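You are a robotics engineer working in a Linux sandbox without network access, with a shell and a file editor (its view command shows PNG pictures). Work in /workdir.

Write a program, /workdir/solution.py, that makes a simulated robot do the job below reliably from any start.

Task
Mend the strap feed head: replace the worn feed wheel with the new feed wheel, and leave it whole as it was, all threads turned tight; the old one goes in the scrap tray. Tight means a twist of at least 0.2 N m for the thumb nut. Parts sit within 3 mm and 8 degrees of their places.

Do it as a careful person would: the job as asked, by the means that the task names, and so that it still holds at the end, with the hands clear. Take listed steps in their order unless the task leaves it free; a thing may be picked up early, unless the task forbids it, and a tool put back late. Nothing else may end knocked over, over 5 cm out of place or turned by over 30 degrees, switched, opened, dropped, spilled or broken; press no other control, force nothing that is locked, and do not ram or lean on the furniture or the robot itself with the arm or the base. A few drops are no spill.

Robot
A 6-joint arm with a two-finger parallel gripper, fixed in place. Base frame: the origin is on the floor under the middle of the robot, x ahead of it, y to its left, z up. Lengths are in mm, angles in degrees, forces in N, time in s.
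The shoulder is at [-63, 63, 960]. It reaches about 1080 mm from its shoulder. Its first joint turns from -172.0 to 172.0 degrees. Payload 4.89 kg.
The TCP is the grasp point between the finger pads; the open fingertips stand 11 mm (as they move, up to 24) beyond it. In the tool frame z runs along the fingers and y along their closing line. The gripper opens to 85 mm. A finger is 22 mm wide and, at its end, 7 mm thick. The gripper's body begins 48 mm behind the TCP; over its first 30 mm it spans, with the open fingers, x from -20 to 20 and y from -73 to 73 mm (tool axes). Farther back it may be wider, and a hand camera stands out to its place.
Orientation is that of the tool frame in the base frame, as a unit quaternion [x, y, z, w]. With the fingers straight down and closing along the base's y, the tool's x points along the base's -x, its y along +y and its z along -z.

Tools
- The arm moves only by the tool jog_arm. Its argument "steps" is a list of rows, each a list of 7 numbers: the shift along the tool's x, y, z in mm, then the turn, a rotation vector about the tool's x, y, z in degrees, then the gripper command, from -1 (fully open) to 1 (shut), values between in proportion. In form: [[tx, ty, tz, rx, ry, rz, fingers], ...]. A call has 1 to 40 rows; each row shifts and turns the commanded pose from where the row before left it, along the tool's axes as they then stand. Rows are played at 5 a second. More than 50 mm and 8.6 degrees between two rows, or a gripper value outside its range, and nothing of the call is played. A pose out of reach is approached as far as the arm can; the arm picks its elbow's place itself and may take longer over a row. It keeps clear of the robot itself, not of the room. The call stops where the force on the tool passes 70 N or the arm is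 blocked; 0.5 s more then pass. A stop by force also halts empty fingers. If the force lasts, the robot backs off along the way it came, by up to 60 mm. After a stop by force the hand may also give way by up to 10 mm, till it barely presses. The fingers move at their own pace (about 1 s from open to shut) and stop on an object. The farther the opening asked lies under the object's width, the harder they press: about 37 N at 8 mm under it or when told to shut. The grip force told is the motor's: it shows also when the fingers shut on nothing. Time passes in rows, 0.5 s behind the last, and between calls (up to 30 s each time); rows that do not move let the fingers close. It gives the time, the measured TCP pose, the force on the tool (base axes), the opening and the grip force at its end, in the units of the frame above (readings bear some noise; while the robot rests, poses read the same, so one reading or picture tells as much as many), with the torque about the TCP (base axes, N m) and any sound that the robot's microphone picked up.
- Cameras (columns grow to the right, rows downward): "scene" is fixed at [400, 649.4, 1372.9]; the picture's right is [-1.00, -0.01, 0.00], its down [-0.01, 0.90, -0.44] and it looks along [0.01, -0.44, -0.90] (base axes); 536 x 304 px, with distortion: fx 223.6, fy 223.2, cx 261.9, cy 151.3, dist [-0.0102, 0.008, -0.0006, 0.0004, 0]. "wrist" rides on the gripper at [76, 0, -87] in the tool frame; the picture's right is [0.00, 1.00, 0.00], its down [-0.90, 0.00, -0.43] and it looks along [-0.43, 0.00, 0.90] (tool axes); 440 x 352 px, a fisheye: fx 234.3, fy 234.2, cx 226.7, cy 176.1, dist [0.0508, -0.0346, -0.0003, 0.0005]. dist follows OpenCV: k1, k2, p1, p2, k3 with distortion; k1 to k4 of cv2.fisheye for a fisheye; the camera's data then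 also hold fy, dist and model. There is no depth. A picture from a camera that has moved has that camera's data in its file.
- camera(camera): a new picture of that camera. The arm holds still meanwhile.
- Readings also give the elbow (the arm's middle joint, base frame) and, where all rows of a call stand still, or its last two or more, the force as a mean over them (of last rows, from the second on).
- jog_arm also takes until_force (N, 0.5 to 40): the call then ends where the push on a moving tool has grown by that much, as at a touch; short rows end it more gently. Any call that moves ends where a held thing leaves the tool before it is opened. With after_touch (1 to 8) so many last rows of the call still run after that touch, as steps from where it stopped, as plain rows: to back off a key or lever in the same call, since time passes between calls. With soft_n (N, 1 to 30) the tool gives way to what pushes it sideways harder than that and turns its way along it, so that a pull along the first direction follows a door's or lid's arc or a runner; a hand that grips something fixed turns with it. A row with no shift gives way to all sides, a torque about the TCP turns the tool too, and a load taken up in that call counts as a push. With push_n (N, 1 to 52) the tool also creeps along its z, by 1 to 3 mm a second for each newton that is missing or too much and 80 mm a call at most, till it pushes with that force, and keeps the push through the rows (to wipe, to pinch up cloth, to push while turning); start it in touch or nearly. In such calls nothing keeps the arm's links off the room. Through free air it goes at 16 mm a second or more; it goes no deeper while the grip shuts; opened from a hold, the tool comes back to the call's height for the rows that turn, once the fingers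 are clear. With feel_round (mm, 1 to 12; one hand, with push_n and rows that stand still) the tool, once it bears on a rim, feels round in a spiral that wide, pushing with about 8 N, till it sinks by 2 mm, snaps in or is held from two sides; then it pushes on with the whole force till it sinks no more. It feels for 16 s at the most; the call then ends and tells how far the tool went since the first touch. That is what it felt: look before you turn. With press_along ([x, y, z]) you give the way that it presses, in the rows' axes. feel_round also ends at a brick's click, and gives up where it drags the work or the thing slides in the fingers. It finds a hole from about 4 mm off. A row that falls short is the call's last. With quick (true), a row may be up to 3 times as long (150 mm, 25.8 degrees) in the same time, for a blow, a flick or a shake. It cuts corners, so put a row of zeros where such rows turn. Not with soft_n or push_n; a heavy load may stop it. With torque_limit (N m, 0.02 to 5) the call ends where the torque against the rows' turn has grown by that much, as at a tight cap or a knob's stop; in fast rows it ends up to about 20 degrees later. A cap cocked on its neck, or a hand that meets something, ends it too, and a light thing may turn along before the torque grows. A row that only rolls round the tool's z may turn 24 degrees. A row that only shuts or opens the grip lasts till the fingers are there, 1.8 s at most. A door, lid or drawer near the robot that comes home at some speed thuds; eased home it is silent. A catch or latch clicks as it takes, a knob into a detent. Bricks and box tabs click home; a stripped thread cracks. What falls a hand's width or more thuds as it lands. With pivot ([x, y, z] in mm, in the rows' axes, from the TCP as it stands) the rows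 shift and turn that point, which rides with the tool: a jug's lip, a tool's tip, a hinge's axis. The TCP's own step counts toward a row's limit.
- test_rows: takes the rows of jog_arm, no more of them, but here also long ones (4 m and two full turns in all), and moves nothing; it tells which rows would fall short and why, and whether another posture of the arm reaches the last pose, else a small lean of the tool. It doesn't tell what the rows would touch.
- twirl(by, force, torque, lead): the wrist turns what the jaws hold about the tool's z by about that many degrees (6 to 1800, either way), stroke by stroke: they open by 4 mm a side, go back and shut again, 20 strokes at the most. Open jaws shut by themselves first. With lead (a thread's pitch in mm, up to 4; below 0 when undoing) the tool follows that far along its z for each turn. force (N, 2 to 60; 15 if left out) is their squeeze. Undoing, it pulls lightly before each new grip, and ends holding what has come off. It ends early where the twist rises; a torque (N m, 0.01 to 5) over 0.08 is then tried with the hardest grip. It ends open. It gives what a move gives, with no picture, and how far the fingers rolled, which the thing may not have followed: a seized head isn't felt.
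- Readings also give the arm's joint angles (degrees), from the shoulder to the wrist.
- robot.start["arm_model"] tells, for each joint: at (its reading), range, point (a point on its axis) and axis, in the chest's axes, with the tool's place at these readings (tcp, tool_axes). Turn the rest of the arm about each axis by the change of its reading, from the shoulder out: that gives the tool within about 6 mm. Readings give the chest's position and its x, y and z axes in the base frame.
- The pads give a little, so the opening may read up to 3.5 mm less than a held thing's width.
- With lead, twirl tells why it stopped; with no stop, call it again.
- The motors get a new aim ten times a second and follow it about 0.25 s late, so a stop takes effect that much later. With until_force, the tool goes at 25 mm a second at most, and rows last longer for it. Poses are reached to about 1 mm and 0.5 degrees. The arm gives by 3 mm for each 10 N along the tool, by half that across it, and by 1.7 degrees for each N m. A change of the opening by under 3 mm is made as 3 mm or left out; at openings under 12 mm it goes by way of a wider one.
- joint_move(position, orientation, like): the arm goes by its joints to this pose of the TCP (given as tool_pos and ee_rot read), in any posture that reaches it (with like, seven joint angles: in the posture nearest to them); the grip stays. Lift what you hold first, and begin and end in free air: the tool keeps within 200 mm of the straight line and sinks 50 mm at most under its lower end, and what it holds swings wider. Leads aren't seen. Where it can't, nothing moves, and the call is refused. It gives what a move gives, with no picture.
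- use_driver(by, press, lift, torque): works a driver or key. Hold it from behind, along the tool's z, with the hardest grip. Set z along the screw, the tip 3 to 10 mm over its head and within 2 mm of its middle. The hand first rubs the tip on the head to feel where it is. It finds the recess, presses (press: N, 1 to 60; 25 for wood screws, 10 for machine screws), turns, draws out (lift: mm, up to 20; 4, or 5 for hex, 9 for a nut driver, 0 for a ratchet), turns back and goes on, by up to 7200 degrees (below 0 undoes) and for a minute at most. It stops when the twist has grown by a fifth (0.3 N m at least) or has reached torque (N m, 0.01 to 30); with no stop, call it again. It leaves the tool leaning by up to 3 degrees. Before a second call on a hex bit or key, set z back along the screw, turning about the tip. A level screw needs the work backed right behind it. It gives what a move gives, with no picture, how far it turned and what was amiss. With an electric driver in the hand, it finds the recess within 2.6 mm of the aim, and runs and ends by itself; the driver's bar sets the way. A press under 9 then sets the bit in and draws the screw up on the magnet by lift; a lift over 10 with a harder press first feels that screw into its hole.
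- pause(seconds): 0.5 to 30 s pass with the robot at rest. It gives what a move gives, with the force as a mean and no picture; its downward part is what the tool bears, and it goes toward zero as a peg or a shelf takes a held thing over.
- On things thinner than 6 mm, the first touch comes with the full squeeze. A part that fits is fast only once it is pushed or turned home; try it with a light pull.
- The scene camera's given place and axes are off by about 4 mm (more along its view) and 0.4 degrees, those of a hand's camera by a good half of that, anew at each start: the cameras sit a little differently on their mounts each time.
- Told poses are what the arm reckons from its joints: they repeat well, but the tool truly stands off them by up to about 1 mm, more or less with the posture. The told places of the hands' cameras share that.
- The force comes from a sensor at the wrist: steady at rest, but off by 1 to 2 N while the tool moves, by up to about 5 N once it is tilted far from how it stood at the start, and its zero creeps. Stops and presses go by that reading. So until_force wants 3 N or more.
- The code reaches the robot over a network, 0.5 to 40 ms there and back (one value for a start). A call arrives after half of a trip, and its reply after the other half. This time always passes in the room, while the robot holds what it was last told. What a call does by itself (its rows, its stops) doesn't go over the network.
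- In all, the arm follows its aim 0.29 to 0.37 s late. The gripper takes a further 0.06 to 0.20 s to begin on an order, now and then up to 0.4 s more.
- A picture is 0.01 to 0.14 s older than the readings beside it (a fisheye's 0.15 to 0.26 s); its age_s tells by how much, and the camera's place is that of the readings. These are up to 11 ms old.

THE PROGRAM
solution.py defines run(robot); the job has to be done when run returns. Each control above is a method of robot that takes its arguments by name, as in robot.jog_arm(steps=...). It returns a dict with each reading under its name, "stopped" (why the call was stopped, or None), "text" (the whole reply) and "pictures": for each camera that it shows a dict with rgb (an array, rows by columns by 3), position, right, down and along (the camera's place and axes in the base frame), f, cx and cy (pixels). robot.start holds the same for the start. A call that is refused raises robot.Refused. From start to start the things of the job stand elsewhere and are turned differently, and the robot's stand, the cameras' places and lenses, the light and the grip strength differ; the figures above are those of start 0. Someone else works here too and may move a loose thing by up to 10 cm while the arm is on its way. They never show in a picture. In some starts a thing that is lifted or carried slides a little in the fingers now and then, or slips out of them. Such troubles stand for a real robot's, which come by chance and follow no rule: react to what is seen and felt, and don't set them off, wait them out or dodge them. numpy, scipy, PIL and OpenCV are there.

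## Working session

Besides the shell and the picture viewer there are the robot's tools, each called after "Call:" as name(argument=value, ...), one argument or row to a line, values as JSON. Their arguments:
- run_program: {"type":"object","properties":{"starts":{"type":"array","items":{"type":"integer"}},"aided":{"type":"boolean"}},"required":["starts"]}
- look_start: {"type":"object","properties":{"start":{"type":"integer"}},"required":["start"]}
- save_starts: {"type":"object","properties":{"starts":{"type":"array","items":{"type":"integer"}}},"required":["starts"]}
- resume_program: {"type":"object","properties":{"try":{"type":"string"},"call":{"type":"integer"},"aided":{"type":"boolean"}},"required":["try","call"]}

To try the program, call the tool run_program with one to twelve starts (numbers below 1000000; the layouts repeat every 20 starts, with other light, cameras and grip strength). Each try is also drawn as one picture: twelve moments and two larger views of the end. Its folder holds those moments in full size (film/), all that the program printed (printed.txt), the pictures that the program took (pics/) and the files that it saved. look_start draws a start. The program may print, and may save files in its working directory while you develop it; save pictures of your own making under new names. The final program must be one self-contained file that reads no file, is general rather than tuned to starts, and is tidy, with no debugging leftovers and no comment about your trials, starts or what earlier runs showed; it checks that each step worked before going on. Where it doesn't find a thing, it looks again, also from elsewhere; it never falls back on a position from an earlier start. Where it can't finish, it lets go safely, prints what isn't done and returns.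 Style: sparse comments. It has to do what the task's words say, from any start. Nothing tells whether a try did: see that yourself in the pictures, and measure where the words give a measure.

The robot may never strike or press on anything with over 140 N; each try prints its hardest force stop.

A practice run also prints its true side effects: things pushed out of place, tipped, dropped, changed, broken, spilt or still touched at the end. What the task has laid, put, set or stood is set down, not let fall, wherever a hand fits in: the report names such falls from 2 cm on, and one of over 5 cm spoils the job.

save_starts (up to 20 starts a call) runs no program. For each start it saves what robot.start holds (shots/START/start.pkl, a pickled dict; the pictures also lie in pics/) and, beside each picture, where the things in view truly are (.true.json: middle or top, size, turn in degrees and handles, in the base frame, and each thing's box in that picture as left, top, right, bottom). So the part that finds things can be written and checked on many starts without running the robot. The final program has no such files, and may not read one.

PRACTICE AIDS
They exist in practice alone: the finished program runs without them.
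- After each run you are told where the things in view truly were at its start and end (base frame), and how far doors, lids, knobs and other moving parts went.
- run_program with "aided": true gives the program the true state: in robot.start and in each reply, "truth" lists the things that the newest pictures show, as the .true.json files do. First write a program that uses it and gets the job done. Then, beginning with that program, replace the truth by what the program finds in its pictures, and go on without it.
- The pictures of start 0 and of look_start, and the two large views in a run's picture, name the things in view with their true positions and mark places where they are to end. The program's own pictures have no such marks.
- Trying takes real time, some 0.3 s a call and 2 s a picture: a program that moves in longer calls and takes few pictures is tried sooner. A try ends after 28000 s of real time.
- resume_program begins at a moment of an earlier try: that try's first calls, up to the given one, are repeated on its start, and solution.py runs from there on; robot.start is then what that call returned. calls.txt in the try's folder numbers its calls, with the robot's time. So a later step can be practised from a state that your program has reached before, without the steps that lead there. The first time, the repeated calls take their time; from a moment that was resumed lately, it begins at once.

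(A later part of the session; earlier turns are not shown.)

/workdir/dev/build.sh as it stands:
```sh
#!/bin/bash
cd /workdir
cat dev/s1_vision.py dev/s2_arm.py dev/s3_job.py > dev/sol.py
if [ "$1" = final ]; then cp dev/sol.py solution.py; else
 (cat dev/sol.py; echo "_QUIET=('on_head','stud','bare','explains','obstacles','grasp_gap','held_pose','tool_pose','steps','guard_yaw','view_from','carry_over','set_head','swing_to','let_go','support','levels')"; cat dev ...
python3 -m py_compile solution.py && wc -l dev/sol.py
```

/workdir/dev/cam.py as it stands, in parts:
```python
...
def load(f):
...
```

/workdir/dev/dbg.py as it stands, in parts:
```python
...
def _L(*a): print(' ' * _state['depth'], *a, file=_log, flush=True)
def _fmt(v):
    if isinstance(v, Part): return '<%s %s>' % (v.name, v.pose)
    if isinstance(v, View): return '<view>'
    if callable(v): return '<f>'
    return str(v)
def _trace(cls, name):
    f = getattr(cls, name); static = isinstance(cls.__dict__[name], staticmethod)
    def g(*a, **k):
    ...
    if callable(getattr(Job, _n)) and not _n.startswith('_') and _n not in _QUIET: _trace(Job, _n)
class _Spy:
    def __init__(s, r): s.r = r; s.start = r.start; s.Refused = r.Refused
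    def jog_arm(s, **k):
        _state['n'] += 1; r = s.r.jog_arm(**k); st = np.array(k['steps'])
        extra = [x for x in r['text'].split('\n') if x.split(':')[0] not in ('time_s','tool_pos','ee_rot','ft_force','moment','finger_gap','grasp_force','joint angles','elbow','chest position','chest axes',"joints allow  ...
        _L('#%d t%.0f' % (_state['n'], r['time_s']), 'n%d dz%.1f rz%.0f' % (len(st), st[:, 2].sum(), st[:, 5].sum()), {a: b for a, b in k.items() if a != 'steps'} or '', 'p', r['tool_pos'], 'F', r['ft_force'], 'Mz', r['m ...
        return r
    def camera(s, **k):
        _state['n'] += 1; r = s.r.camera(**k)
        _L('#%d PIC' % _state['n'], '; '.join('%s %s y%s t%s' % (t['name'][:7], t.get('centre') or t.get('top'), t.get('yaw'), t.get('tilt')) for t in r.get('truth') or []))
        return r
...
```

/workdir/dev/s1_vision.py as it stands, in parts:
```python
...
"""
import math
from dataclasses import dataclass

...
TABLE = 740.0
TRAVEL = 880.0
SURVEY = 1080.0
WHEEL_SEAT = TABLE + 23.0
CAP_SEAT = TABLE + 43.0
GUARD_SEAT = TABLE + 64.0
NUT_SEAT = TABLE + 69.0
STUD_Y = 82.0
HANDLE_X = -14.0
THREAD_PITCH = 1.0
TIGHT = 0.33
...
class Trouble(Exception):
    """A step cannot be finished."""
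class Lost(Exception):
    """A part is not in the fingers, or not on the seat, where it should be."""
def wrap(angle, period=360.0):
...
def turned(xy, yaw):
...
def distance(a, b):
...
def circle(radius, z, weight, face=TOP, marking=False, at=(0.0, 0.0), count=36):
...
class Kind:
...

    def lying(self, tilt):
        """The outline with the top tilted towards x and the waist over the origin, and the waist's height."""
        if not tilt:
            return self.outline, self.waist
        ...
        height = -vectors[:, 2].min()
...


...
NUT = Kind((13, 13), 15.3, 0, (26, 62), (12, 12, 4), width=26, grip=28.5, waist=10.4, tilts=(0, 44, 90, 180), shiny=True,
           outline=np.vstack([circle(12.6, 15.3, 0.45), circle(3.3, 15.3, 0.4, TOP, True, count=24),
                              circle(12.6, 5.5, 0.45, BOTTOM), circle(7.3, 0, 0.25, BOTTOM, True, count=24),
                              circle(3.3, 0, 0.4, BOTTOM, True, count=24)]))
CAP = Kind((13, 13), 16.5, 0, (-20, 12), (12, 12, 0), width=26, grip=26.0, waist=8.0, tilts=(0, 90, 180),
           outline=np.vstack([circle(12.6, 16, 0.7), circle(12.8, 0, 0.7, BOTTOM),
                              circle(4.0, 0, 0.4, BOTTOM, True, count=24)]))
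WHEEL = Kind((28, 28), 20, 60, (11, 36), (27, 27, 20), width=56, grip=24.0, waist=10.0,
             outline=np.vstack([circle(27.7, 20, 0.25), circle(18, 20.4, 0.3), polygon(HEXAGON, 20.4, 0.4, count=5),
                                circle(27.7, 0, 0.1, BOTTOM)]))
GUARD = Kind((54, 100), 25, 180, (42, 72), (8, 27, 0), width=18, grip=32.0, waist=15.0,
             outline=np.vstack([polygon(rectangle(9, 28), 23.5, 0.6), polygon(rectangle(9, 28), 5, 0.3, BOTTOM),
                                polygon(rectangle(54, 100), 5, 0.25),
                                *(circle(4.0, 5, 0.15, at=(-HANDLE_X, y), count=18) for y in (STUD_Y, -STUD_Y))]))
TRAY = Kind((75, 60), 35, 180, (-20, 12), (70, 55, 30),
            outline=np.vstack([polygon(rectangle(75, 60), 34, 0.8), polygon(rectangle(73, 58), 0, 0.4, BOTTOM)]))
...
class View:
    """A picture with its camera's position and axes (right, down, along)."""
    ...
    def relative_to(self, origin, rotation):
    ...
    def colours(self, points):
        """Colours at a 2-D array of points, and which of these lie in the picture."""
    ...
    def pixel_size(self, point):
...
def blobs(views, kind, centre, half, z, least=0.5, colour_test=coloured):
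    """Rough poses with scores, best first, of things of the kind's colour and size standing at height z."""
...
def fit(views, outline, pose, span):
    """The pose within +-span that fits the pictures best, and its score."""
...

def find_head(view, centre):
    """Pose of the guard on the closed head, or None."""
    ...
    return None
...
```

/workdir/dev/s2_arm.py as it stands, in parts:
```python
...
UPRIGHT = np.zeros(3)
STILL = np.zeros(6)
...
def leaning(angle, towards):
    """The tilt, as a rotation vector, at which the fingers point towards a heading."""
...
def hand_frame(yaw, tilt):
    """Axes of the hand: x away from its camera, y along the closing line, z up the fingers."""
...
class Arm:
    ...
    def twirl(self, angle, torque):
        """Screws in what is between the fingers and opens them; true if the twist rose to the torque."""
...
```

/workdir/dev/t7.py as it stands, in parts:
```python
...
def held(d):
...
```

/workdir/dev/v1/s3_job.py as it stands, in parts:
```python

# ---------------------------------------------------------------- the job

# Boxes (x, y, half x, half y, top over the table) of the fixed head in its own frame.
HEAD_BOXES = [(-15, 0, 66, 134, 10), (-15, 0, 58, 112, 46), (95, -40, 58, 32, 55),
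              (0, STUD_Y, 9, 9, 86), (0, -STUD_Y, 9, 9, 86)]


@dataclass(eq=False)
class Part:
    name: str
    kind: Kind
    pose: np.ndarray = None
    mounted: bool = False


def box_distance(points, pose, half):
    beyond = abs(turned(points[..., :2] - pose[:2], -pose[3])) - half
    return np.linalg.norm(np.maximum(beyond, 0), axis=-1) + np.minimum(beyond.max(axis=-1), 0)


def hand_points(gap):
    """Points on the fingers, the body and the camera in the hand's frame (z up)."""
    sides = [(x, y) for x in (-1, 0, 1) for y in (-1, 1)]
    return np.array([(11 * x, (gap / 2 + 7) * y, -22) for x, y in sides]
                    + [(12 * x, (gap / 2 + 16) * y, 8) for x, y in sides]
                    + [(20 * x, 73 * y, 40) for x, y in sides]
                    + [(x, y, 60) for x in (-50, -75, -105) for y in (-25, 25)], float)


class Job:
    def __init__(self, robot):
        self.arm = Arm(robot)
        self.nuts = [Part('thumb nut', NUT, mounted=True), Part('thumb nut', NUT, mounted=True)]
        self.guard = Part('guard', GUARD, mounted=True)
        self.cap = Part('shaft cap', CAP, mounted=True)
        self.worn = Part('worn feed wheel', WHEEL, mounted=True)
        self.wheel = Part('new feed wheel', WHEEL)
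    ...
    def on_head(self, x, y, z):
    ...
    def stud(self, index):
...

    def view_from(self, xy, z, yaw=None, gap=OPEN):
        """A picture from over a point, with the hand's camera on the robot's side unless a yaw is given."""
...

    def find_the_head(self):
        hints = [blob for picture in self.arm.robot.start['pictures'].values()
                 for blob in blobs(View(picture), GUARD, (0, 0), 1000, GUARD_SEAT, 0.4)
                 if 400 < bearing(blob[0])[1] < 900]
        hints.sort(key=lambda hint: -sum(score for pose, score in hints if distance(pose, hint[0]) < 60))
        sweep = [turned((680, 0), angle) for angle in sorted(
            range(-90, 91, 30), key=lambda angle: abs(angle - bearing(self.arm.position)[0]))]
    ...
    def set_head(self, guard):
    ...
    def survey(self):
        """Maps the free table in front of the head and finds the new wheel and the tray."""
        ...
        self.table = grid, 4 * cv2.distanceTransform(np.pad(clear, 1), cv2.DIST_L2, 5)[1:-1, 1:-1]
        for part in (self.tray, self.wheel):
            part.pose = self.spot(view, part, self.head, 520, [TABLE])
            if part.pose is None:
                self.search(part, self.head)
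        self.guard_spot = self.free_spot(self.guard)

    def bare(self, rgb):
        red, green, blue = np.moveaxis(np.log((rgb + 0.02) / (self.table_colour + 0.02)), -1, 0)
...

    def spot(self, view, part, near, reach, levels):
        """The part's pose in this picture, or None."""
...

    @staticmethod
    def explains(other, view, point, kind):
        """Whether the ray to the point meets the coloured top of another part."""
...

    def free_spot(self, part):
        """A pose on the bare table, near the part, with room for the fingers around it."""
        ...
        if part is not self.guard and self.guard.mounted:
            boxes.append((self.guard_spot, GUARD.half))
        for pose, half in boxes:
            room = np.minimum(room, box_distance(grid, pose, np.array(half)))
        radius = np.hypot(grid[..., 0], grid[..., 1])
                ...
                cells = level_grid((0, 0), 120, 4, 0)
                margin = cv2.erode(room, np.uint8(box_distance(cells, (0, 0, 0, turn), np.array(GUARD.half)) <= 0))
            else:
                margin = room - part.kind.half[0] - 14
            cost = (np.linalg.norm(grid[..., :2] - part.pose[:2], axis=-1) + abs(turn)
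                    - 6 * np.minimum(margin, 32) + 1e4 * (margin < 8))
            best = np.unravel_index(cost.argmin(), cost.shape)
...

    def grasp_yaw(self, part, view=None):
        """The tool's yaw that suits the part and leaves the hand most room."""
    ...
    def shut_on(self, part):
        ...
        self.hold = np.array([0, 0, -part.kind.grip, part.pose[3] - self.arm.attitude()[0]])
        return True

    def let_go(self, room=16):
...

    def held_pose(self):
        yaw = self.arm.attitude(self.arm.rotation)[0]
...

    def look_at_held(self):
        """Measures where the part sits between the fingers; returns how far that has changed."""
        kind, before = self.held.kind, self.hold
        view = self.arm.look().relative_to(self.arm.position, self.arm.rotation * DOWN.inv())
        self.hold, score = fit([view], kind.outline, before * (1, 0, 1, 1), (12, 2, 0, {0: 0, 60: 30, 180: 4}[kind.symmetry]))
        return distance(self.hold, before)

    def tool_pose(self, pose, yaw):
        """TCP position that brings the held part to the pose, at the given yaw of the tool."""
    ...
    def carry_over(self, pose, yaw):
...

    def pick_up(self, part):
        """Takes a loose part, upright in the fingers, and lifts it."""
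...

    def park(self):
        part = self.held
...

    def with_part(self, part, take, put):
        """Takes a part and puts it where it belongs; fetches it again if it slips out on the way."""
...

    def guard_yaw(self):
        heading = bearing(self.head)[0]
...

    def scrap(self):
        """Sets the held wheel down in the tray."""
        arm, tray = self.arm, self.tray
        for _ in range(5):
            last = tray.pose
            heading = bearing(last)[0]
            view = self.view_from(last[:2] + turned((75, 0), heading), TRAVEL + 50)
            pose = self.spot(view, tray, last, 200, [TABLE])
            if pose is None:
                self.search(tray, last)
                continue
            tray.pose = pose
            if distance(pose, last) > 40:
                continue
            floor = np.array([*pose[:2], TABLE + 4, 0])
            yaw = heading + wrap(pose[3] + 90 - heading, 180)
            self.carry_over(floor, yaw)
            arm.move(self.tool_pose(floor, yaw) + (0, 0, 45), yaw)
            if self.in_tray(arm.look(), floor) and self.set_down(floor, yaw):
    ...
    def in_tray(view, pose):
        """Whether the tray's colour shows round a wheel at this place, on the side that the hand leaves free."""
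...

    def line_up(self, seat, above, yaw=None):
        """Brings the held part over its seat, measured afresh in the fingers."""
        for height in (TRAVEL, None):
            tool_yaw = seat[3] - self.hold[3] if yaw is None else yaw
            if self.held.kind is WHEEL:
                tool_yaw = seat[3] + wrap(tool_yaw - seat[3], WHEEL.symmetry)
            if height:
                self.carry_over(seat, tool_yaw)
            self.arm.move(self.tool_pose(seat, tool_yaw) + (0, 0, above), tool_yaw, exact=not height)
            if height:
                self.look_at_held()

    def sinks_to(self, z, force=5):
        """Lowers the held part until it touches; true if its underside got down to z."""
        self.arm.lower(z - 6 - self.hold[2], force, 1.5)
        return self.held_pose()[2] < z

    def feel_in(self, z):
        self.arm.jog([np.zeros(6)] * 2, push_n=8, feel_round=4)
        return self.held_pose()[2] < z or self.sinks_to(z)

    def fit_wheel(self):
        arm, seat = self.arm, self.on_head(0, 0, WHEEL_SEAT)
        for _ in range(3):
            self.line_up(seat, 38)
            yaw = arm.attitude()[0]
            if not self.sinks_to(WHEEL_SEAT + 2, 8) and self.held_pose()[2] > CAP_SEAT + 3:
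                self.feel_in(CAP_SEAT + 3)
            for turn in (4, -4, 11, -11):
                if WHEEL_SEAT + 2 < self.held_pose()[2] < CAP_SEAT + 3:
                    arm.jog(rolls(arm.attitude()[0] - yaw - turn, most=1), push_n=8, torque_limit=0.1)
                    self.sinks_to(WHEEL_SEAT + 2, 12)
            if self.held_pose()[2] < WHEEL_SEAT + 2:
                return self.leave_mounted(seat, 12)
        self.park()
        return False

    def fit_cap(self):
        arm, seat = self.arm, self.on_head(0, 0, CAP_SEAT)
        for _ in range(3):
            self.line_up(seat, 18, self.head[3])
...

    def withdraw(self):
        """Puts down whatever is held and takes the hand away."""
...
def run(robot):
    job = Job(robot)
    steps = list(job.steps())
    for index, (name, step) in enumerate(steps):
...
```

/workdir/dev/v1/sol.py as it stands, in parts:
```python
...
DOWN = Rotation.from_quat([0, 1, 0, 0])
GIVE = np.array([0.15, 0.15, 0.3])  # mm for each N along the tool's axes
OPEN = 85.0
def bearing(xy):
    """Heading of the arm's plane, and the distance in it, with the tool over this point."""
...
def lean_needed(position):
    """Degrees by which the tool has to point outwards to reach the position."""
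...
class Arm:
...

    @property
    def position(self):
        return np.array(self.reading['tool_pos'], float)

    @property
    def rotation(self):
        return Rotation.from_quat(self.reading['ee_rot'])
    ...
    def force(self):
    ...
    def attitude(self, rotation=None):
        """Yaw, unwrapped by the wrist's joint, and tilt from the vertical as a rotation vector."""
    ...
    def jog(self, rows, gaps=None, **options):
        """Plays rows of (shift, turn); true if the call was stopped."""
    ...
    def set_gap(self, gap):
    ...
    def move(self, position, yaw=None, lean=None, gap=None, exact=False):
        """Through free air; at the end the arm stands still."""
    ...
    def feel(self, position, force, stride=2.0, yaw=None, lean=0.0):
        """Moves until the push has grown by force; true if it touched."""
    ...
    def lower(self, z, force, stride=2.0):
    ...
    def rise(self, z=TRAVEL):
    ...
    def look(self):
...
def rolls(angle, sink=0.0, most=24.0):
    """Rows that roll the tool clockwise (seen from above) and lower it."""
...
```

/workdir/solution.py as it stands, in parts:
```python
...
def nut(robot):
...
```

```bash
cd /workdir/dev; python3 - <<'E'
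old=open('v1/s3_job.py').read()
def between(a,b): return old[old.index(a):old.index(b)]
s='''

# ---------------------------------------------------------------- the job

# Boxes (x, y, half x, half y, top over the table) in the head's frame.
HEAD_BOXES = [(-15, 0, 66, 134, 10), (-15, 0, 58, 112, 22), (-48, 0, 24, 112, 46), (95, -40, 58, 32, 55),
              (0, STUD_Y, 9, 9, 86), (0, -STUD_Y, 9, 9, 86)]
BEHIND_HEAD = (300, -70, 140, 270, 270)

# How far the hand may lean over the table with its camera on the low side, and on the high side.
CAMERA_LOW, CAMERA_HIGH = 33.0, 47.0


@dataclass(eq=False)
class Part:
    name: str
    kind: Kind
    pose: np.ndarray = None
    mounted: bool = False
    tilt: float = 0.0    # towards its yaw
    upset: bool = False  # it may lie any way up


def box_distance(points, pose, half):
    beyond = abs(turned(points[..., :2] - pose[:2], -pose[3])) - np.array(half)
    return np.linalg.norm(np.maximum(beyond, 0), axis=-1) + np.minimum(beyond.max(axis=-1), 0)


def hand_points(gap):
    """Points on the fingers, the body, the wrist and the camera in the hand's frame."""
    sizes = [(11, gap / 2 + 7, -22), (12, gap / 2 + 16, 8), (20, 73, 40), (40, 40, 100), (60, 60, 240)]
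    return np.array([(half_x * x, half_y * y, z) for half_x, half_y, z in sizes for x in (-1, 0, 1) for y in (-1, 1)]
                    + [(x, y, 60) for x in (-50, -75, -105) for y in (-25, 25)], float)


'''+between('class Job:','    def find_the_head').replace('''    def view_from(self, xy, z, yaw=None, gap=OPEN):''','''    def view_from(self, xy, z, yaw=None, gap=OPEN):''')+'''    def find_the_head(self):
        hints = [(pose, score) for picture in self.arm.robot.start['pictures'].values()
                 for pose, score in blobs([View(picture)], GUARD, (0, 0), 1000, GUARD_SEAT, 0.4)
                 if abs(bearing(pose)[0]) < 100 and 400 < bearing(pose)[1] < 900]
        hints = sorted(hints, key=lambda hint: -sum(score for pose, score in hints if distance(pose, hint[0]) < 60))
'''+between('        sweep = [turned','        for part in (self.tray, self.wheel):')+'''        for part in (self.tray, self.wheel):
            part.pose = self.head
            self.find(part, view, 520)
        self.guard_spot = self.free_spot(self.guard)

'''+between('    def bare(','    def spot(')+'''    def colour_test(self, part):
        """The worn tyre has lost its colour, so it is told from the table instead."""
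        return (lambda rgb, kind: ~self.bare(rgb)) if part is self.worn else coloured

    def candidates(self, view, part, reach, z, least):
        """Rough poses with scores, best first, of what might be the part."""
        kind = part.kind
        others = [other for other in self.parts if other not in (part, self.held) and other.pose is not None]
        lookalikes = [other for other in others if part is self.worn and other.kind is not TRAY
                      or other.kind.hues[0] < kind.hues[1] and kind.hues[0] < other.kind.hues[1]
                      and (other.kind is not TRAY or kind is CAP)]
        grounds = [self.box(*HEAD_BOXES[0])[:2]] + [(other.pose, other.kind.half) for other in others]
        found = []
        for pose, match in blobs([view], kind, part.pose, reach, z, least, self.colour_test(part)):
            around = circle(math.hypot(*kind.half) + 12, 0, 1)[None, :, :3] + pose[:3]
            rgb, inside = view.colours(around)
            grounded = (self.bare(rgb) & inside).mean() > 0.3 or any(box_distance(pose, *box) < 40 for box in grounds)
            if grounded and not any(self.explains(other, view, pose[:3] + (0, 0, kind.height)) for other in lookalikes):
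                found.append((pose, match - distance(pose, part.pose) / 2000))
        return sorted(found, key=lambda entry: -entry[1])

    @staticmethod
    def explains(other, view, point):
        """Whether the ray to the point meets the coloured top of another part."""
        top = other.pose[2] + 0.75 * other.kind.height
        ray = point - view.position
        hit = view.position + ray * (top - view.position[2]) / ray[2]
        return box_distance(hit, other.pose, other.kind.patch[:2]) < 2

    def spot(self, view, part, reach):
        """The pose of the upright part in this picture, or None."""
        found = []
        for rough, match in self.candidates(view, part, reach, part.pose[2], 0.5):
            pose, _, score = fit_kind([view], part.kind, rough, 5 + 3 * view.pixel_size(rough), 0, [0], part.pose[3])
            if score > 0.08:
                found.append((pose, (score + 0.2) * match))
        return max(found, key=lambda entry: entry[1])[0] if found else None

    def lookouts(self, part):
        """Pictures from higher up, and from farther and farther from where the part was."""
        ring = [self.on_head(x, y, 0) for x, y in ((-120, 0), (0, 280), (0, -280), (-200, 280), (-200, -280), (90, 0))]
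        ring.sort(key=lambda place: distance(place, part.pose))
        for place, z in [(part.pose, 920), (part.pose, 1000)] + [(place, SURVEY) for place in ring]:
            yield self.view_from(place, z)

    def find(self, part, view, reach):
        """Finds an upright part in this picture or, failing that, from elsewhere."""
        for view in itertools.chain([view], self.lookouts(part)):
            pose = self.spot(view, part, reach)
            if pose is not None:
                part.pose = pose
                return
            reach = 520
        raise Trouble('the %s was not found' % part.name)

    def examine(self, part, rough):
        """Looks at a spot from three sides for the part, however it lies and on whatever; true if it is there."""
        arm, kind = self.arm, part.kind
        for _ in range(2):
            tops = [top for pose, half, top in self.obstacles(part) if box_distance(rough, pose, half) < 80]
            heading = bearing(rough)[0]
            arm.rise()
            arm.move([*rough[:2], TRAVEL], heading - 110, gap=self.grasp_gap(kind) + 8)
            views = [self.view_from(rough, max([TABLE + 25] + tops) + 35, heading + turn, None) for turn in (-110, 0, 110)]
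            found = [blob for z in (np.arange(TABLE, NUT_SEAT + 10, 4) if tops else [TABLE])
                     for blob in blobs(views, kind, rough, 60, z, 0.2, self.colour_test(part))]
            if not found:
                return False
            last, rough = rough, max(found, key=lambda blob: blob[1] - distance(blob[0], rough) / 200)[0]
            if distance(rough, last) < 20:
                break
        raised = rough[2] > TABLE + 6
        rough[2] = rough[2] if raised else TABLE
        pose, tilt, score = fit_kind(views, kind, rough, 7, 6 * raised, kind.tilts, part.pose[3])
        if score < 0.15:
            return False
        part.pose, part.tilt, part.upset = pose, tilt, False
        return True

    def locate(self, part):
        """Finds a loose part, and how it lies unless it still stands where it was left."""
        if not part.upset:
            yaw = self.grasp_yaw(part, []) if part.kind is GUARD else None
            pose = self.spot(self.view_from(part.pose, TRAVEL, yaw, part.kind.width + 28), part, 40)
            if pose is not None:
                part.pose = pose
                return
        refuted = []
        for view in self.lookouts(part):
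            for rough, _ in self.candidates(view, part, 520, TABLE, 0.25)[:2]:
                if sum(distance(rough, other) < 30 for other in refuted) < 2 and bearing(rough)[1] < 950:
                    if self.examine(part, rough):
                        return
                    refuted.append(rough)
        raise Trouble('the %s was not found' % part.name)

    # ------------------------------------------------------------ room on the table

    def box(self, x, y, half_x, half_y, top):
        return self.on_head(x, y, 0), (half_x, half_y), TABLE + top

    def obstacles(self, part):
        """(pose, half size, top) of everything but the part."""
        boxes = [self.box(*box) for box in HEAD_BOXES]
        for other in self.parts:
            if other is not part and other.pose is not None:
                top = other.pose[2] + other.kind.height
                boxes += ([(other.pose, GUARD.half, top - 20), (other.pose, GUARD.patch[:2], top)]
                          if other.kind is GUARD else [(other.pose, other.kind.half, top)])
        return boxes

    def room(self, part, tool, yaw, tilt=UPRIGHT):
        """Distance, up to 20 mm, of the opened hand from everything but the part."""
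        points = tool + hand_frame(yaw, tilt).apply(hand_points(self.grasp_gap(part.kind)))
        return min(box_distance(points[points[:, 2] < top + 4], pose, half).min(initial=20)
                   for pose, half, top in self.obstacles(part) + [self.box(*BEHIND_HEAD)])

'''+between('    def free_spot(','    def grasp_yaw(').replace('np.array(half)','half').replace('np.array(GUARD.half)','GUARD.half').replace("+ abs(turn)\n","+ abs(turn) + np.maximum(radius - 780, 0)\n")+'''    def grasp_yaw(self, part, tried):
        """The tool's yaw that suits the part, leaves the hand most room and has not failed before."""
        kind, pose = part.kind, part.pose
        heading = bearing(pose)[0]
        if kind is GUARD:
            yaws = pose[3] + np.array([-90.0, 90.0])
        elif part is self.wheel:
            yaws = pose[3] + np.arange(0, 360, 60.0)
        else:
            yaws = heading + np.arange(0, 360, 15.0)

        def cost(yaw):
            off = abs(wrap(yaw - heading))
            return (off / 20 + 100 * (off > 165) - self.room(part, pose[:3] + (0, 0, kind.grip), yaw)
                    + 15 * sum(abs(wrap(yaw - other, 180)) < 25 for other in tried))
        return min(yaws, key=cost)

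    @staticmethod
    def grasp_gap(kind):
        return kind.width + 20

    # ------------------------------------------------------------ taking and putting down

    def shut_on(self, part, narrowest=None):
        """Closes the fingers; true if the part's width is between them."""
        arm, width = self.arm, part.kind.width
        arm.set_gap(width - 14 if part.kind is WHEEL else 0)
        if not (narrowest or width) - 5 < arm.gap < width + 2.5:
            arm.set_gap(self.grasp_gap(part.kind))
            return False
        self.held, arm.held_width = part, narrowest or width
        self.hold = np.array([0, 0, -part.kind.grip, part.pose[3] - arm.attitude()[0]])
        return True

    def let_go(self, room=16):
        part, self.held, self.arm.held_width = self.held, None, None
        self.arm.set_gap(part.kind.width + room)

'''+between('    def held_pose(','    def look_at_held(')+'''    def look_at_held(self):
        """Measures where the part sits between the fingers; returns how far that has changed."""
        kind, before = self.held.kind, self.hold
        view = self.arm.look().relative_to(self.arm.position, self.arm.rotation * DOWN.inv())
        self.hold, _ = fit([view], kind.outline, before * (1, 0, 1, 1), (12, 2.5, 0, kind.yaw_span))
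        return abs(self.hold[0] - before[0])

'''+between('    def tool_pose(','    def pick_up(')+'''    def draw_up(self, height, force, tilt=UPRIGHT):
        if self.arm.feel(self.arm.aim + (0, 0, height), force, 3, tilt=tilt):
            part = self.held
            self.let_go()
            raise Trouble('the %s does not come free' % part.name)

    def pick_up(self, part):
        """Takes a loose part so that it sits upright between the fingers."""
        tried = []
        for _ in range(9):
            self.locate(part)
            lean = lean_needed(part.pose[:3] + (0, 0, 60))
            if lean:
                self.relay(part, bearing(part.pose)[0], lean, 0)
            elif part.tilt:
                self.turn_up(part)
            else:
                tried.append(self.grasp_yaw(part, tried))
                if self.grip_upright(part, tried[-1]):
                    return self.draw_up(15, 35)
                part.upset = len(tried) > 1
        raise Trouble('the %s could not be picked up' % part.name)

    def grip_upright(self, part, yaw):
        arm, kind = self.arm, part.kind
        above = np.array([0, 0, kind.grip + 38])
        arm.move([*part.pose[:2], max(arm.aim[2], part.pose[2] + above[2])], yaw, gap=self.grasp_gap(kind))
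        arm.move(part.pose[:3] + above, yaw)
        pose = self.spot(arm.look(), part, 40)
        if pose is None or distance(pose, part.pose) > 5:
            return False
        change = wrap(pose[3] - part.pose[3], kind.symmetry) if kind.symmetry else 0.0
        if abs(change) > 10:
            return False
        part.pose = np.array([*pose[:3], part.pose[3] + change])
        arm.move(pose[:3] + above - (0, 0, 6), yaw + change, exact=True)
        if arm.lower(pose[2] + kind.grip, 6, 4) or not self.shut_on(part):
            return False
        if self.look_at_held() > 3:
            self.let_go()
            return False
        return True

    def turn_up(self, part):
        """Turns a part that lies tilted towards upright, by as much as one grip allows."""
        heading, radius = bearing(part.pose)
        lean = float(np.clip(part.tilt - CAMERA_HIGH, 0, CAMERA_LOW))

        def room(yaw):
            reachable = radius < 740 or abs(wrap(yaw - heading)) < 100
            return reachable * self.room(part, *self.leaning_grip(part, part.pose, part.tilt, yaw, lean, lean))
        yaw = max(heading + np.array([0, 45, -45, 90, -90, 135, -135]), key=room) if part.tilt == 180 else part.pose[3] + 180
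        lean *= room(yaw) > 5
        self.relay(part, yaw, lean, min(part.tilt, CAMERA_HIGH + lean))

    @staticmethod
    def leaning_grip(part, pose, tilt, yaw, lean, first_lean):
        """(TCP, yaw, tilt) of a leaning hand that took the part by its waist at first_lean, clear of the table."""
        kind = part.kind
        height, angle = kind.lying(part.tilt)[1], math.radians(first_lean)
        aside = -6 if first_lean and height < 10 else 0
        depth = min(6, (height - 1.5 - (11 + aside) * math.sin(angle)) / math.cos(angle))
        waist = (aside, 0, depth - np.interp(kind.width, (26, 56), (23.8, 19.8)))
        frame = hand_frame(yaw, leaning(lean, yaw))
        return pose[:3] + (0, 0, kind.lying(tilt)[1]) - frame.apply(waist), yaw, leaning(lean, yaw)

    def relay(self, part, yaw, lean, turn):
        """Takes a part with a leaning hand, tips it away from the camera by turn and sets it on a free spot."""
        arm, kind = self.arm, part.kind
        part.upset = bool(part.tilt)
        tool, yaw, tilt = self.leaning_grip(part, part.pose, part.tilt, yaw, lean, lean)
        arm.rise()
        arm.move([*tool[:2], TRAVEL], yaw, tilt if turn else None, self.grasp_gap(kind))
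        arm.move(tool + (0, 0, 36), yaw, tilt, exact=True)
        if arm.lower(tool[2], 6, 4, tilt) or not self.shut_on(part, kind.height if part.tilt else None):
            part.upset = True
            return
        self.draw_up(15, 35, tilt)
        arm.rise()
        spot = self.free_spot(part)
        choices = [self.leaning_grip(part, spot, part.tilt - turn, bearing(spot)[0] + side, lean - turn, lean)
                   for side in (90, -90)]
        tool, new_yaw, tilt = max(choices, key=lambda choice: self.room(part, *choice))
        arm.move([*tool[:2], TRAVEL], new_yaw, tilt)
        arm.move(tool + (0, 0, 24), new_yaw, tilt)
        arm.lower(tool[2] - 8, 4, 1.5, tilt)
        part.pose = np.array([*spot[:3], part.pose[3] + new_yaw - yaw])
        self.let_go()
        arm.rise()

    def set_down(self, pose, yaw):
        """Lowers the held part to the pose and lets go; false, still holding, if something is in the way."""
        arm, part = self.arm, self.held
        self.carry_over(pose, yaw)
        target = self.tool_pose(pose, yaw)
        arm.move(target + (0, 0, 50), yaw)
        if arm.lower(target[2] + 6, 6, 4) and self.held_pose()[2] > pose[2] + 22:
            return False
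        arm.lower(target[2] - 8, 4, 1.2)
        x, y, z, yaw = self.held_pose()
        part.pose = np.array([x, y, pose[2], yaw])
        part.upset |= abs(z - pose[2]) > 3.5
        self.let_go()
        arm.rise()
        return True

'''+between('    def park(','    def with_part(').replace("                return\n","                return True\n")+'''    def with_part(self, part, put, take_off=None):
        """Takes a part and puts it in its place; takes it afresh if it slides, slips out or does not go in."""
        for attempt in range(8):
            try:
                if part.mounted:
                    take_off()
                else:
                    self.pick_up(part)
                if put():
                    return
                part.upset = attempt > 0
                if self.held:
                    self.park()
            except Lost:
                print('The %s has got away; looking for it.' % part.name)
                part.mounted, part.upset = False, True
                if self.held:
                    part.pose = np.array([*self.held_pose()[:2], TABLE, self.held_pose()[3]])
                    self.let_go(20)
        raise Trouble('the %s could not be put in its place' % part.name)

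    # ------------------------------------------------------------ taking apart

    def grip_mounted(self, part, yaw, gap):
        arm = self.arm
        target = part.pose[:3] + (0, 0, part.kind.grip)
        arm.rise()
        arm.move([*target[:2], TRAVEL], yaw, gap=gap)
        arm.move(target + (0, 0, 24), yaw, exact=True)
        if arm.lower(target[2], 8, 4) or not self.shut_on(part):
            raise Lost()

    def comes_away(self):
        """Pulls lightly: a nut that is on its thread pulls back."""
        self.arm.jog([(0, 0, -3.5, 0, 0, 0), STILL, STILL])
        return self.arm.force[2] > -4.0

    def regrip_nut(self, nut, z, spin):
        """Opens, rolls the wrist round to the given joint angle and closes on the nut again."""
        self.let_go(9)
        self.arm.move([*nut.pose[:2], z + NUT.grip], bearing(nut.pose)[0] - spin)
        if not self.shut_on(nut):
            raise Lost()

    def unscrew(self, nut):
        arm, z = self.arm, NUT_SEAT
        self.grip_mounted(nut, bearing(nut.pose)[0] - 165, NUT.width + 14)
        arm.jog(rolls(-15, most=3))
        for _ in range(14):
            angle = -165 - arm.spin
            arm.jog(rolls(angle, angle / 360 * THREAD_PITCH))
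            z -= angle / 360 * THREAD_PITCH
            if self.comes_away() and not arm.feel(arm.aim + (0, 0, 12), 7, 3):
                nut.mounted = False
                return
            self.regrip_nut(nut, min(z, NUT_SEAT + 7), 165)
        raise Trouble('a thumb nut did not come off')

    def lift_off(self, part, yaw, gap, force):
        """Grips a part on the head and draws it straight up."""
        self.grip_mounted(part, yaw, gap)
        if part.kind is not GUARD:
            self.arm.move([*self.arm.position[:2], self.arm.aim[2]])
        self.draw_up(40, force)
        part.mounted = False

'''+between('    def guard_yaw(','    def scrap(')+'''    def scrap(self):
        """Sets the held wheel down in the tray."""
        arm, tray = self.arm, self.tray
        for _ in range(5):
            last = tray.pose
            heading = bearing(last)[0]
            self.find(tray, self.view_from(last[:2] + turned((75, 0), heading), TRAVEL + 50), 200)
            if distance(tray.pose, last) > 40:
                continue
            floor = np.array([*tray.pose[:2], TABLE + 4, 0])
            yaw = heading + wrap(tray.pose[3] + 90 - heading, 180)
            self.carry_over(floor, yaw)
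            arm.move(self.tool_pose(floor, yaw) + (0, 0, 50), yaw)
            if self.in_tray(arm.look(), floor) and self.set_down(floor, yaw):
                return self.in_tray(arm.look(), self.worn.pose)
        return False

'''+between('    @staticmethod\n    def in_tray','    def line_up(')+'''    def line_up(self, seat, above, yaw=None):
        """Brings the held part over its seat; false if it has slid in the fingers."""
        def tool_yaw():
            wanted = seat[3] - self.hold[3] if yaw is None else yaw
            return seat[3] + wrap(wanted - seat[3], WHEEL.symmetry) if self.held.kind is WHEEL else wanted

        self.carry_over(seat, tool_yaw())
        self.arm.move(self.tool_pose(seat, tool_yaw()) + (0, 0, above + 14), tool_yaw())
        if self.look_at_held() > 1.5:
            return False
        self.arm.move(self.tool_pose(seat, tool_yaw()) + (0, 0, above), tool_yaw(), exact=True)
        return True

    def sinks_to(self, z, force=5):
        """Lowers the held part until it touches; true if its underside got down to z."""
        self.arm.lower(z - 6 - self.hold[2], force, 1.5)
        return self.held_pose()[2] < z

    def feel_in(self, z):
        self.arm.jog([STILL] * 2, push_n=8, feel_round=4)
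        return self.held_pose()[2] < z or self.sinks_to(z)

    def fit_wheel(self):
        arm, seat = self.arm, self.on_head(0, 0, WHEEL_SEAT)
        for _ in range(2):
            if not self.line_up(seat, 38):
                break
            yaw = arm.attitude()[0]
            if not self.sinks_to(WHEEL_SEAT + 2, 8) and self.held_pose()[2] > CAP_SEAT + 3:
                self.feel_in(CAP_SEAT + 3)
            for turn in (4, -4, 11, -11):
                if WHEEL_SEAT + 2 < self.held_pose()[2] < CAP_SEAT + 3:
                    arm.jog(rolls(arm.attitude()[0] - yaw - turn, most=1), push_n=8, torque_limit=0.1)
                    self.sinks_to(WHEEL_SEAT + 2, 12)
            if self.held_pose()[2] < WHEEL_SEAT + 2:
                return self.leave_mounted(self.wheel, seat, 12)
        return False

    def fit_cap(self):
        arm, seat = self.arm, self.on_head(0, 0, CAP_SEAT)
        for _ in range(2):
            if not self.line_up(seat, 18, self.head[3]):
                break
            if self.sinks_to(CAP_SEAT + 4.5, 4) or self.feel_in(CAP_SEAT + 4.5):
                arm.lower(arm.aim[2] - 12, 20, 0.8)
                if 'snap' in arm.reading['text'] or self.held_pose()[2] < CAP_SEAT + 1:
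                    return self.leave_mounted(self.cap, seat, 16)
        return False

    def fit_guard(self):
        seat = self.on_head(HANDLE_X, 0, GUARD_SEAT)
        for _ in range(2):
            if not self.line_up(seat, 26):
                break
            if self.sinks_to(GUARD_SEAT + 3) or self.feel_in(GUARD_SEAT + 3):
                return self.leave_mounted(self.guard, seat, 18)
        return False

    def leave_mounted(self, part, seat, room):
        part.pose, part.mounted = seat, True
        if self.held:
            self.let_go(room)
        self.arm.rise()
        return True

    def start_thread(self):
        """Sets the held nut on the stud under it and turns it until it resists a pull."""
        arm = self.arm
        if not (self.sinks_to(NUT_SEAT + 9.5, 4) or self.feel_in(NUT_SEAT + 9.5)):
            return False
        pivot = [-float(self.hold[0]), float(self.hold[1]), 0.0]
        for _ in range(2):
            if self.held_pose()[2] < NUT_SEAT + 4.3:
                break
            arm.jog([(0, 0, (3 - arm.force[2]) * GIVE[2], 0, 0, 0)])
            arm.jog(rolls(160, 160 / 360 * THREAD_PITCH, most=8), pivot=pivot, torque_limit=0.15)
            arm.jog([(0, 0, -max(arm.force[2], 0) * GIVE[2], 0, 0, 0)])
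            if not self.comes_away():
                return True
            self.sinks_to(NUT_SEAT + 9.5, 4)
        return False

    def fit_nut(self, nut, seat):
        for _ in range(2):
            if not self.line_up(seat, 20, bearing(seat)[0] + 165):
                break
            if self.start_thread():
                nut.pose, nut.mounted = seat, True
                return self.screw_tight(nut)
        return False

    def screw_tight(self, nut):
        """Runs the nut down in long strokes, then tightens it until the twist has twice risen to TIGHT."""
        arm, z = self.arm, NUT_SEAT + 6
        for _ in range(12):
            self.regrip_nut(nut, max(z, NUT_SEAT), -165)
            seated = arm.jog(rolls(330, 330 / 360 * THREAD_PITCH), torque_limit=0.12)
            z -= (arm.spin + 165) / 360 * THREAD_PITCH
            if seated:
                self.regrip_nut(nut, max(z, NUT_SEAT), 0)
                if arm.twirl(120, TIGHT) and arm.twirl(60, TIGHT):
                    return self.leave_mounted(nut, nut.pose, 12)
        raise Trouble('a thumb nut did not get tight')

    def inspect(self):
        pose = find_head(self.view_from(self.on_head(-100, 0, 0), 1000, self.head[3]), self.head)
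        if pose is None or distance(pose, self.guard.pose) > 6:
            raise Trouble('the head does not look closed')

    # ------------------------------------------------------------ the whole

    def steps(self):
        """The names and the actions of the steps, in the order of the leaflet."""
        def off(part, put, yaw, gap, force):
            return lambda: self.with_part(part, put, lambda: self.lift_off(part, yaw(), gap, force))

        def undo(nut):
            return lambda: self.with_part(nut, self.park, lambda: self.unscrew(nut))

        def screw_on(nut, index):
            return lambda: self.with_part(nut, lambda: self.fit_nut(nut, self.stud(index)))

        return [('find the feed head', self.find_the_head),
                ('find the new wheel and the tray', self.survey),
                ('measure the head', self.measure_head),
                ('undo the first thumb nut', undo(self.nuts[0])),
                ('undo the second thumb nut', undo(self.nuts[1])),
                ('take the guard off', off(self.guard, self.park, self.guard_yaw, 42, 20)),
                ('pull the shaft cap off', off(self.cap, self.park, lambda: self.head[3], 42, 35)),
                ('put the worn wheel in the tray', off(self.worn, self.scrap, lambda: self.head[3], 70, 25)),
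                ('fit the new wheel', lambda: self.with_part(self.wheel, self.fit_wheel)),
                ('press the shaft cap on', lambda: self.with_part(self.cap, self.fit_cap)),
                ('put the guard on', lambda: self.with_part(self.guard, self.fit_guard)),
                ('screw the first thumb nut tight', screw_on(self.nuts[0], 0)),
                ('screw the second thumb nut tight', screw_on(self.nuts[1], 1)),
                ('check the closed head', self.inspect)]

'''+old[old.index('    def withdraw('):].replace('Slipped','Lost').replace('list(job.steps())','job.steps()')
open('s3_job.py','w').write(s)

v=open('s1_vision.py').read()
v=v.replace('import math\n','import itertools\nimport math\n')
v=v.replace('''    def lying(self, tilt):''','''    @property
    def yaw_span(self):
        """How far to search round a rough yaw: a blob gives it only for the oblong parts."""
        return 10 if self.symmetry == 180 else self.symmetry / 2

    def lying(self, tilt):''')
v=v.replace('''def find_head(''','''def fit_kind(views, kind, rough, slack, depth, tilts, last_yaw):
    """(pose, tilt, score) that fits best. The guard's two ends look much alike, so its last yaw counts too."""
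    results = []
    for tilt, flip in itertools.product(tilts, (0, 180) if kind is GUARD else (0,)):
        span = (slack, slack, depth, 180 if 0 < tilt < 180 else kind.yaw_span)
        pose, score = fit(views, kind.lying(tilt)[0], rough + (0, 0, 0, flip), span)
        results.append((pose, tilt, score - 0.02 * (kind is GUARD and abs(wrap(pose[3] - last_yaw)) > 90)))
    return max(results, key=lambda result: result[2])


def find_head(''')
open('s1_vision.py','w').write(v)
E
sed -i "s/'levels')/'levels','box','room','colour_test','leaning_grip','lookouts')/" build.sh
python3 - <<'E'
s=open('/workdir/dev/dbg.py').read()
s=s.replace("    def camera(s, **k):","""    def twirl(s, **k):
        _state['n'] += 1; r = s.r.twirl(**k)
        _L('#%d t%.0f TWIRL' % (_state['n'], r['time_s']), k, [x for x in r['text'].split('\\n') if x.split(':')[0] in ('fingers rolled','strokes','stopped','heard','tool_pos')]); return r
    def camera(s, **k):""")
s=s.replace("return '<%s %s>' % (v.name, v.pose)","return '<%s %s t%d%s>' % (v.name, v.pose, v.tilt, ' upset' * bool(v.upset))")
s=s.replace("    if callable(v): return '<f>'","    if callable(v): return '<f>'\n    if isinstance(v, list): return ' '.join(_fmt(x) for x in v[:4])\n    if isinstance(v, tuple): return '(' + ' '.join(_fmt(x) for x in v) + ')'\n    if isinstance(v, float): return '%.2f' % v")
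s=s.replace("class _Spy:","""_fit_kind = fit_kind; _state['ex'] = []
def fit_kind(views, kind, rough, slack, depth, tilts, last_yaw):
    r = _fit_kind(views, kind, rough, slack, depth, tilts, last_yaw); _L('fit_kind', len(views), _fmt(r))
    if len(views) > 1:
        _state['ex'].append(([(v.picture, v.position, v.axes) for v in views], kind.grip, rough, depth, _state.get('truth'), _state['n'])); _pk.dump(_state['ex'], open('ex.pkl', 'wb'))
    return r
class _Spy:""")
s=s.replace("r = s.r.camera(**k)\n","r = s.r.camera(**k); _state['truth'] = r.get('truth')\n")
open('/workdir/dev/dbg.py','w').write(s)
E
./build.sh; python3 -m pyflakes sol.py 2>/dev/null; cd ..; cat dev/t1.py; grep -n '> with_part <new' -A2 runs/015_start20/log.txt | cut -c1-100;  grep -n '< with_part' -B4 runs/015_start2[08]/log.txt | grep '#' | cut -c1-60
```

```text
1180 dev/sol.py
import sys,time; sys.path.insert(0,'/workdir/dev')
from data import *; from cam import load
from s1_vision import *
np.set_printoptions(suppress=True,linewidth=200,precision=2)
print('hints')
for s in range(20):
    d=pickle.load(open(f'shots/{s}/start.pkl','rb')); c,h=head0(s)
    t=time.time()
    B=[(sc,n[0],round(distance(p,c))) for n,pic in d['pictures'].items() for p,sc in blobs(View(pic),GUARD,(0,0),1000,GUARD_SEAT,0.3)]
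    print(s,[(round(a,2),b,c_) for a,b,c_ in sorted(B,reverse=True)[:6]],round(time.time()-t,1))
for s in (0,2,7,9,12,13,14,19):
    c,h=head0(s); fs=sorted(glob.glob(f'runs/013_start{s}/pics/*wrist.png')); V=[View(load(f)) for f in fs]
    t=time.time(); g=find_head(V[1],c); g2=find_head(V[2],c); t1=time.time()-t
    tg=np.r_[c+turned((HANDLE_X,0),h),GUARD_SEAT,h]
    S=[]
    for v in V[3:13]:
        for side in (1,-1):
            p=np.r_[g[:2]+turned((-HANDLE_X,side*STUD_Y),g[3]),NUT_SEAT,0]
            u,w=v.pixels(p[:3]+(0,0,16))
            if 25<u<415 and 25<w<270:
                n,sc=fit([v],NUT.outline,p,(7,7,0,0)); S.append((v,side,n))
    e,g3,m=calibrate(S,g)
    print(s,g-tg,None if g2 is None else g2-tg,round(t1,1),len(S),'cal',e,g3-tg,round(m,2),round(time.time()-t,1))
334: > with_part <new feed wheel [633.38 612.56 740.    -7.5 ]> None <f>
335-  > pick_up <new feed wheel [633.38 612.56 740.    -7.5 ]>
336-   > locate <new feed wheel [633.38 612.56 740.    -7.5 ]>
runs/015_start20/log.txt-127-    #64 t122 n1 dz0.0 rz0  p [5
runs/015_start20/log.txt-128-    #65 t123 n4 dz-110.2 rz0  p
runs/015_start20/log.txt-228-    #111 t224 n1 dz0.0 rz0  p [
runs/015_start20/log.txt-229-    #112 t226 n4 dz-110.3 rz-0 
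runs/015_start20/log.txt-258-    #125 t249 n1 dz0.0 rz0  p [
runs/015_start20/log.txt-259-    #126 t250 n4 dz-107.0 rz0  
runs/015_start20/log.txt-288-    #139 t274 n1 dz0.0 rz0  p [
runs/015_start20/log.txt-289-    #140 t275 n4 dz-113.5 rz0  
runs/015_start20/log.txt-329-   #161 PIC feed wh [636.0, 614
runs/015_start20/log.txt-373-    #178 t334 n1 dz0.0 rz0  p [
runs/015_start20/log.txt-374-    #179 t335 n4 dz-92.6 rz0  p
runs/015_start20/log.txt-421-    #198 t362 n1 dz0.0 rz0  p [
runs/015_start20/log.txt-422-    #199 t363 n3 dz-71.0 rz-0  
runs/015_start20/log.txt-467-    #216 t388 n1 dz0.0 rz0  p [
runs/015_start20/log.txt-468-    #217 t390 n3 dz-47.0 rz0  p
runs/015_start20/log.txt-604-    #289 t514 n1 dz0.0 rz0  p [
runs/015_start20/log.txt-605-    #290 t516 n3 dz-42.2 rz0  p
runs/015_start20/log.txt-745-    #366 t643 n1 dz0.0 rz0  p [
runs/015_start20/log.txt-746-    #367 t645 n3 dz-42.1 rz0  p
runs/015_start28/log.txt-127-    #64 t118 n1 dz0.0 rz0  p [6
runs/015_start28/log.txt-128-    #65 t119 n4 dz-110.0 rz0  p
runs/015_start28/log.txt-229-    #112 t220 n1 dz0.0 rz0  p [
runs/015_start28/log.txt-230-    #113 t222 n4 dz-110.0 rz0  
runs/015_start28/log.txt-258-    #125 t243 n1 dz0.0 rz0  p [
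runs/015_start28/log.txt-259-    #126 t244 n4 dz-104.5 rz0  
runs/015_start28/log.txt-290-    #141 t268 n1 dz0.0 rz0  p [
runs/015_start28/log.txt-291-    #142 t270 n4 dz-115.2 rz-0 
runs/015_start28/log.txt-331-   #163 PIC feed wh [424.0, 365
runs/015_start28/log.txt-377-    #182 t327 n1 dz0.0 rz0  p [
runs/015_start28/log.txt-378-    #183 t328 n4 dz-93.1 rz0  p
runs/015_start28/log.txt-422-    #201 t352 n1 dz0.0 rz0  p [
runs/015_start28/log.txt-423-    #202 t354 n3 dz-71.3 rz-0  
runs/015_start28/log.txt-468-    #219 t377 n1 dz0.0 rz0  p [
runs/015_start28/log.txt-469-    #220 t378 n3 dz-47.0 rz0  p
runs/015_start28/log.txt-606-    #291 t497 n1 dz0.0 rz0  p [
runs/015_start28/log.txt-607-    #292 t499 n3 dz-41.9 rz0  p
runs/015_start28/log.txt-778-    #389 t644 n1 dz0.0 rz0  p [
runs/015_start28/log.txt-779-    #390 t645 n3 dz-42.0 rz-0  
```

```bash
cd /workdir; cat > dev/mkh.py <<'E'
import sys,pickle,numpy as np
head,e=pickle.load(open('/workdir/runs/%s/cal.pkl'%sys.argv[1],'rb'))
open('/workdir/dev/h.py','w').write('''
_HEAD=np.array(%r); _ERR=np.array(%r)
def _setup(robot):
    pic=robot.camera(camera='wrist'); robot.start=dict(robot.start,pictures=pic['pictures'])
    job=Job(robot); job.arm.camera_error=_ERR
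    job.set_head(np.array([*(_HEAD[:2]+turned((HANDLE_X,0),_HEAD[3])),GUARD_SEAT,_HEAD[3]]))
    job.arm.rise(SURVEY); job.view_from(job.on_head(-140,0,0),SURVEY,job.head[3]); T=_state['truth']
    def get(n): return [t for t in T if t['name']==n and t.get('centre')]
    for p,t in list(zip(job.nuts,get('thumb nut')))+[(job.guard,get('guard')[0]),(job.cap,get('shaft cap')[0])]:
        if t['centre'][2]<765: p.pose=np.array([*t['centre'][:2],TABLE,t['yaw']+90]); p.mounted=False
    job.survey(); return job
def _true(job,part):
    job.arm.look(); n={'thumb nut':'thumb nut','new feed wheel':'feed wheel'}.get(part.name,part.name)
    t=min([t for t in _state['truth'] if t['name']==n],key=lambda t:distance(t['centre'],job.arm.position)); return t['centre'],t['tilt']
def _tip(job,part,pick,place,height):
    """takes the upright part at one lean, lets it fall at another"""
    arm=job.arm; job.locate(part); yaw=bearing(part.pose)[0]
    tool,yaw,tilt=job.leaning_grip(part,part.pose,0,yaw,pick,pick)
    arm.move([*tool[:2],TRAVEL],yaw,tilt,46); arm.move(tool+(0,0,30),yaw,tilt,exact=True); arm.lower(tool[2],6,4,tilt); job.shut_on(part); arm.rise()
    spot=job.free_spot(part)
    tool,yaw,tilt=max([job.leaning_grip(part,spot,0,bearing(spot)[0]+s,place,pick) for s in (90,-90)],key=lambda c:job.room(part,*c))
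    arm.move([*tool[:2],TRAVEL],yaw,tilt); arm.move(tool+(0,0,height),yaw,tilt); job.let_go(); arm.rise(); part.pose=spot; part.upset=True
_run0=_run
'''%(head.tolist(),e.tolist())+open(sys.argv[2]).read())
E
cat > dev/e1.py <<'E'
def _run(robot):
    job=_setup(robot)
    for part,pick,place,h in [(job.nuts[0],0,-47,10),(job.nuts[0],33,-55,9),(job.cap,33,-55,9),(job.nuts[1],33,-65,30),(job.cap,33,-65,30)]:
        _tip(job,part,pick,place,h); a=_true(job,part); t=job.arm.reading['time_s']
        job.pick_up(part); print(part.name,a,'->',_true(job,part),job.hold,round(job.arm.reading['time_s']-t)); job.park()
E
python3 dev/mkh.py 015_start20 dev/e1.py && dev/build.sh dev/h.py
```

```text
1180 dev/sol.py
```

Call:
resume_program(
  try="015_start20",
  call=140,
  aided=true,
)

```text
start 20: the program ran to its end; ended at 633 s after 206 calls; force stops 0; side effects: none; picture: runs/017_start20/film.png
truly, at the start (base frame, mm): feed wheel middle [636.0, 614.0, 750.0], turned 87.0 degrees; guard middle [615.0, 350.0, 816.0], turned -90.0 degrees; thumb nut middle [629.0, 432.0, 817.0], turned -90.0 degrees; thumb nut middle [629.0, 268.0, 817.0], turned -90.0 degrees; worn feed wheel middle [629.0, 350.0, 773.0], turned -90.0 degrees; scrap tray top [498.0, 118.0, 744.0], turned -100.0 degrees
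truly, at the end (base frame, mm): feed wheel middle [636.0, 614.0, 750.0], turned 87.0 degrees; guard middle [462.0, 346.0, 752.0], turned -90.0 degrees; shaft cap middle [423.0, 534.0, 753.0], turned -136.0 degrees; thumb nut middle [493.0, 601.0, 748.0], turned 149.0 degrees; thumb nut middle [629.0, 169.0, 748.0], turned -116.0 degrees; worn feed wheel middle [629.0, 350.0, 773.0], turned -90.0 degrees; scrap tray top [498.0, 118.0, 744.0], turned -100.0 degrees; scrap tray middle [498.0, 118.0, 757.0], turned -100.0 degrees
thumb nut ([505.0, 594.0, 751.0], 50) -> ([495.0, 595.0, 763.0], 0) [  0.25   0.52 -28.5  -43.3 ] 150
thumb nut ([499.0, 594.0, 753.0], 90) -> ([494.0, 600.0, 763.0], 0) [  0.5    0.52 -28.5  -43.64] 107
Traceback (most recent call last):
  File "solution.py", line 1232, in run
    try: _run(_Spy(robot))
         ~~~~^^^^^^^^^^^^^
  File "solution.py", line 1261, in _run
    _tip(job,part,pick,place,h); a=_true(job,part); t=job.arm.reading['time_s']
    ~~~~^^^^^^^^^^^^^^^^^^^^^^^
  File "solution.py", line 1256, in _tip
    arm.move([*tool[:2],TRAVEL],yaw,tilt); arm.move(tool+(0,0,height),yaw,tilt); job.let_go(); arm.rise(); part.pose=spot; part.upset=True
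                                                                                 ~~~~~~~~~~^^
  File "solution.py", line 785, in let_go
    self.arm.set_gap(part.kind.width + room)
                     ^^^^^^^^^
AttributeError: 'NoneType' object has no attribute 'kind'

t 632.8 calls 206
```

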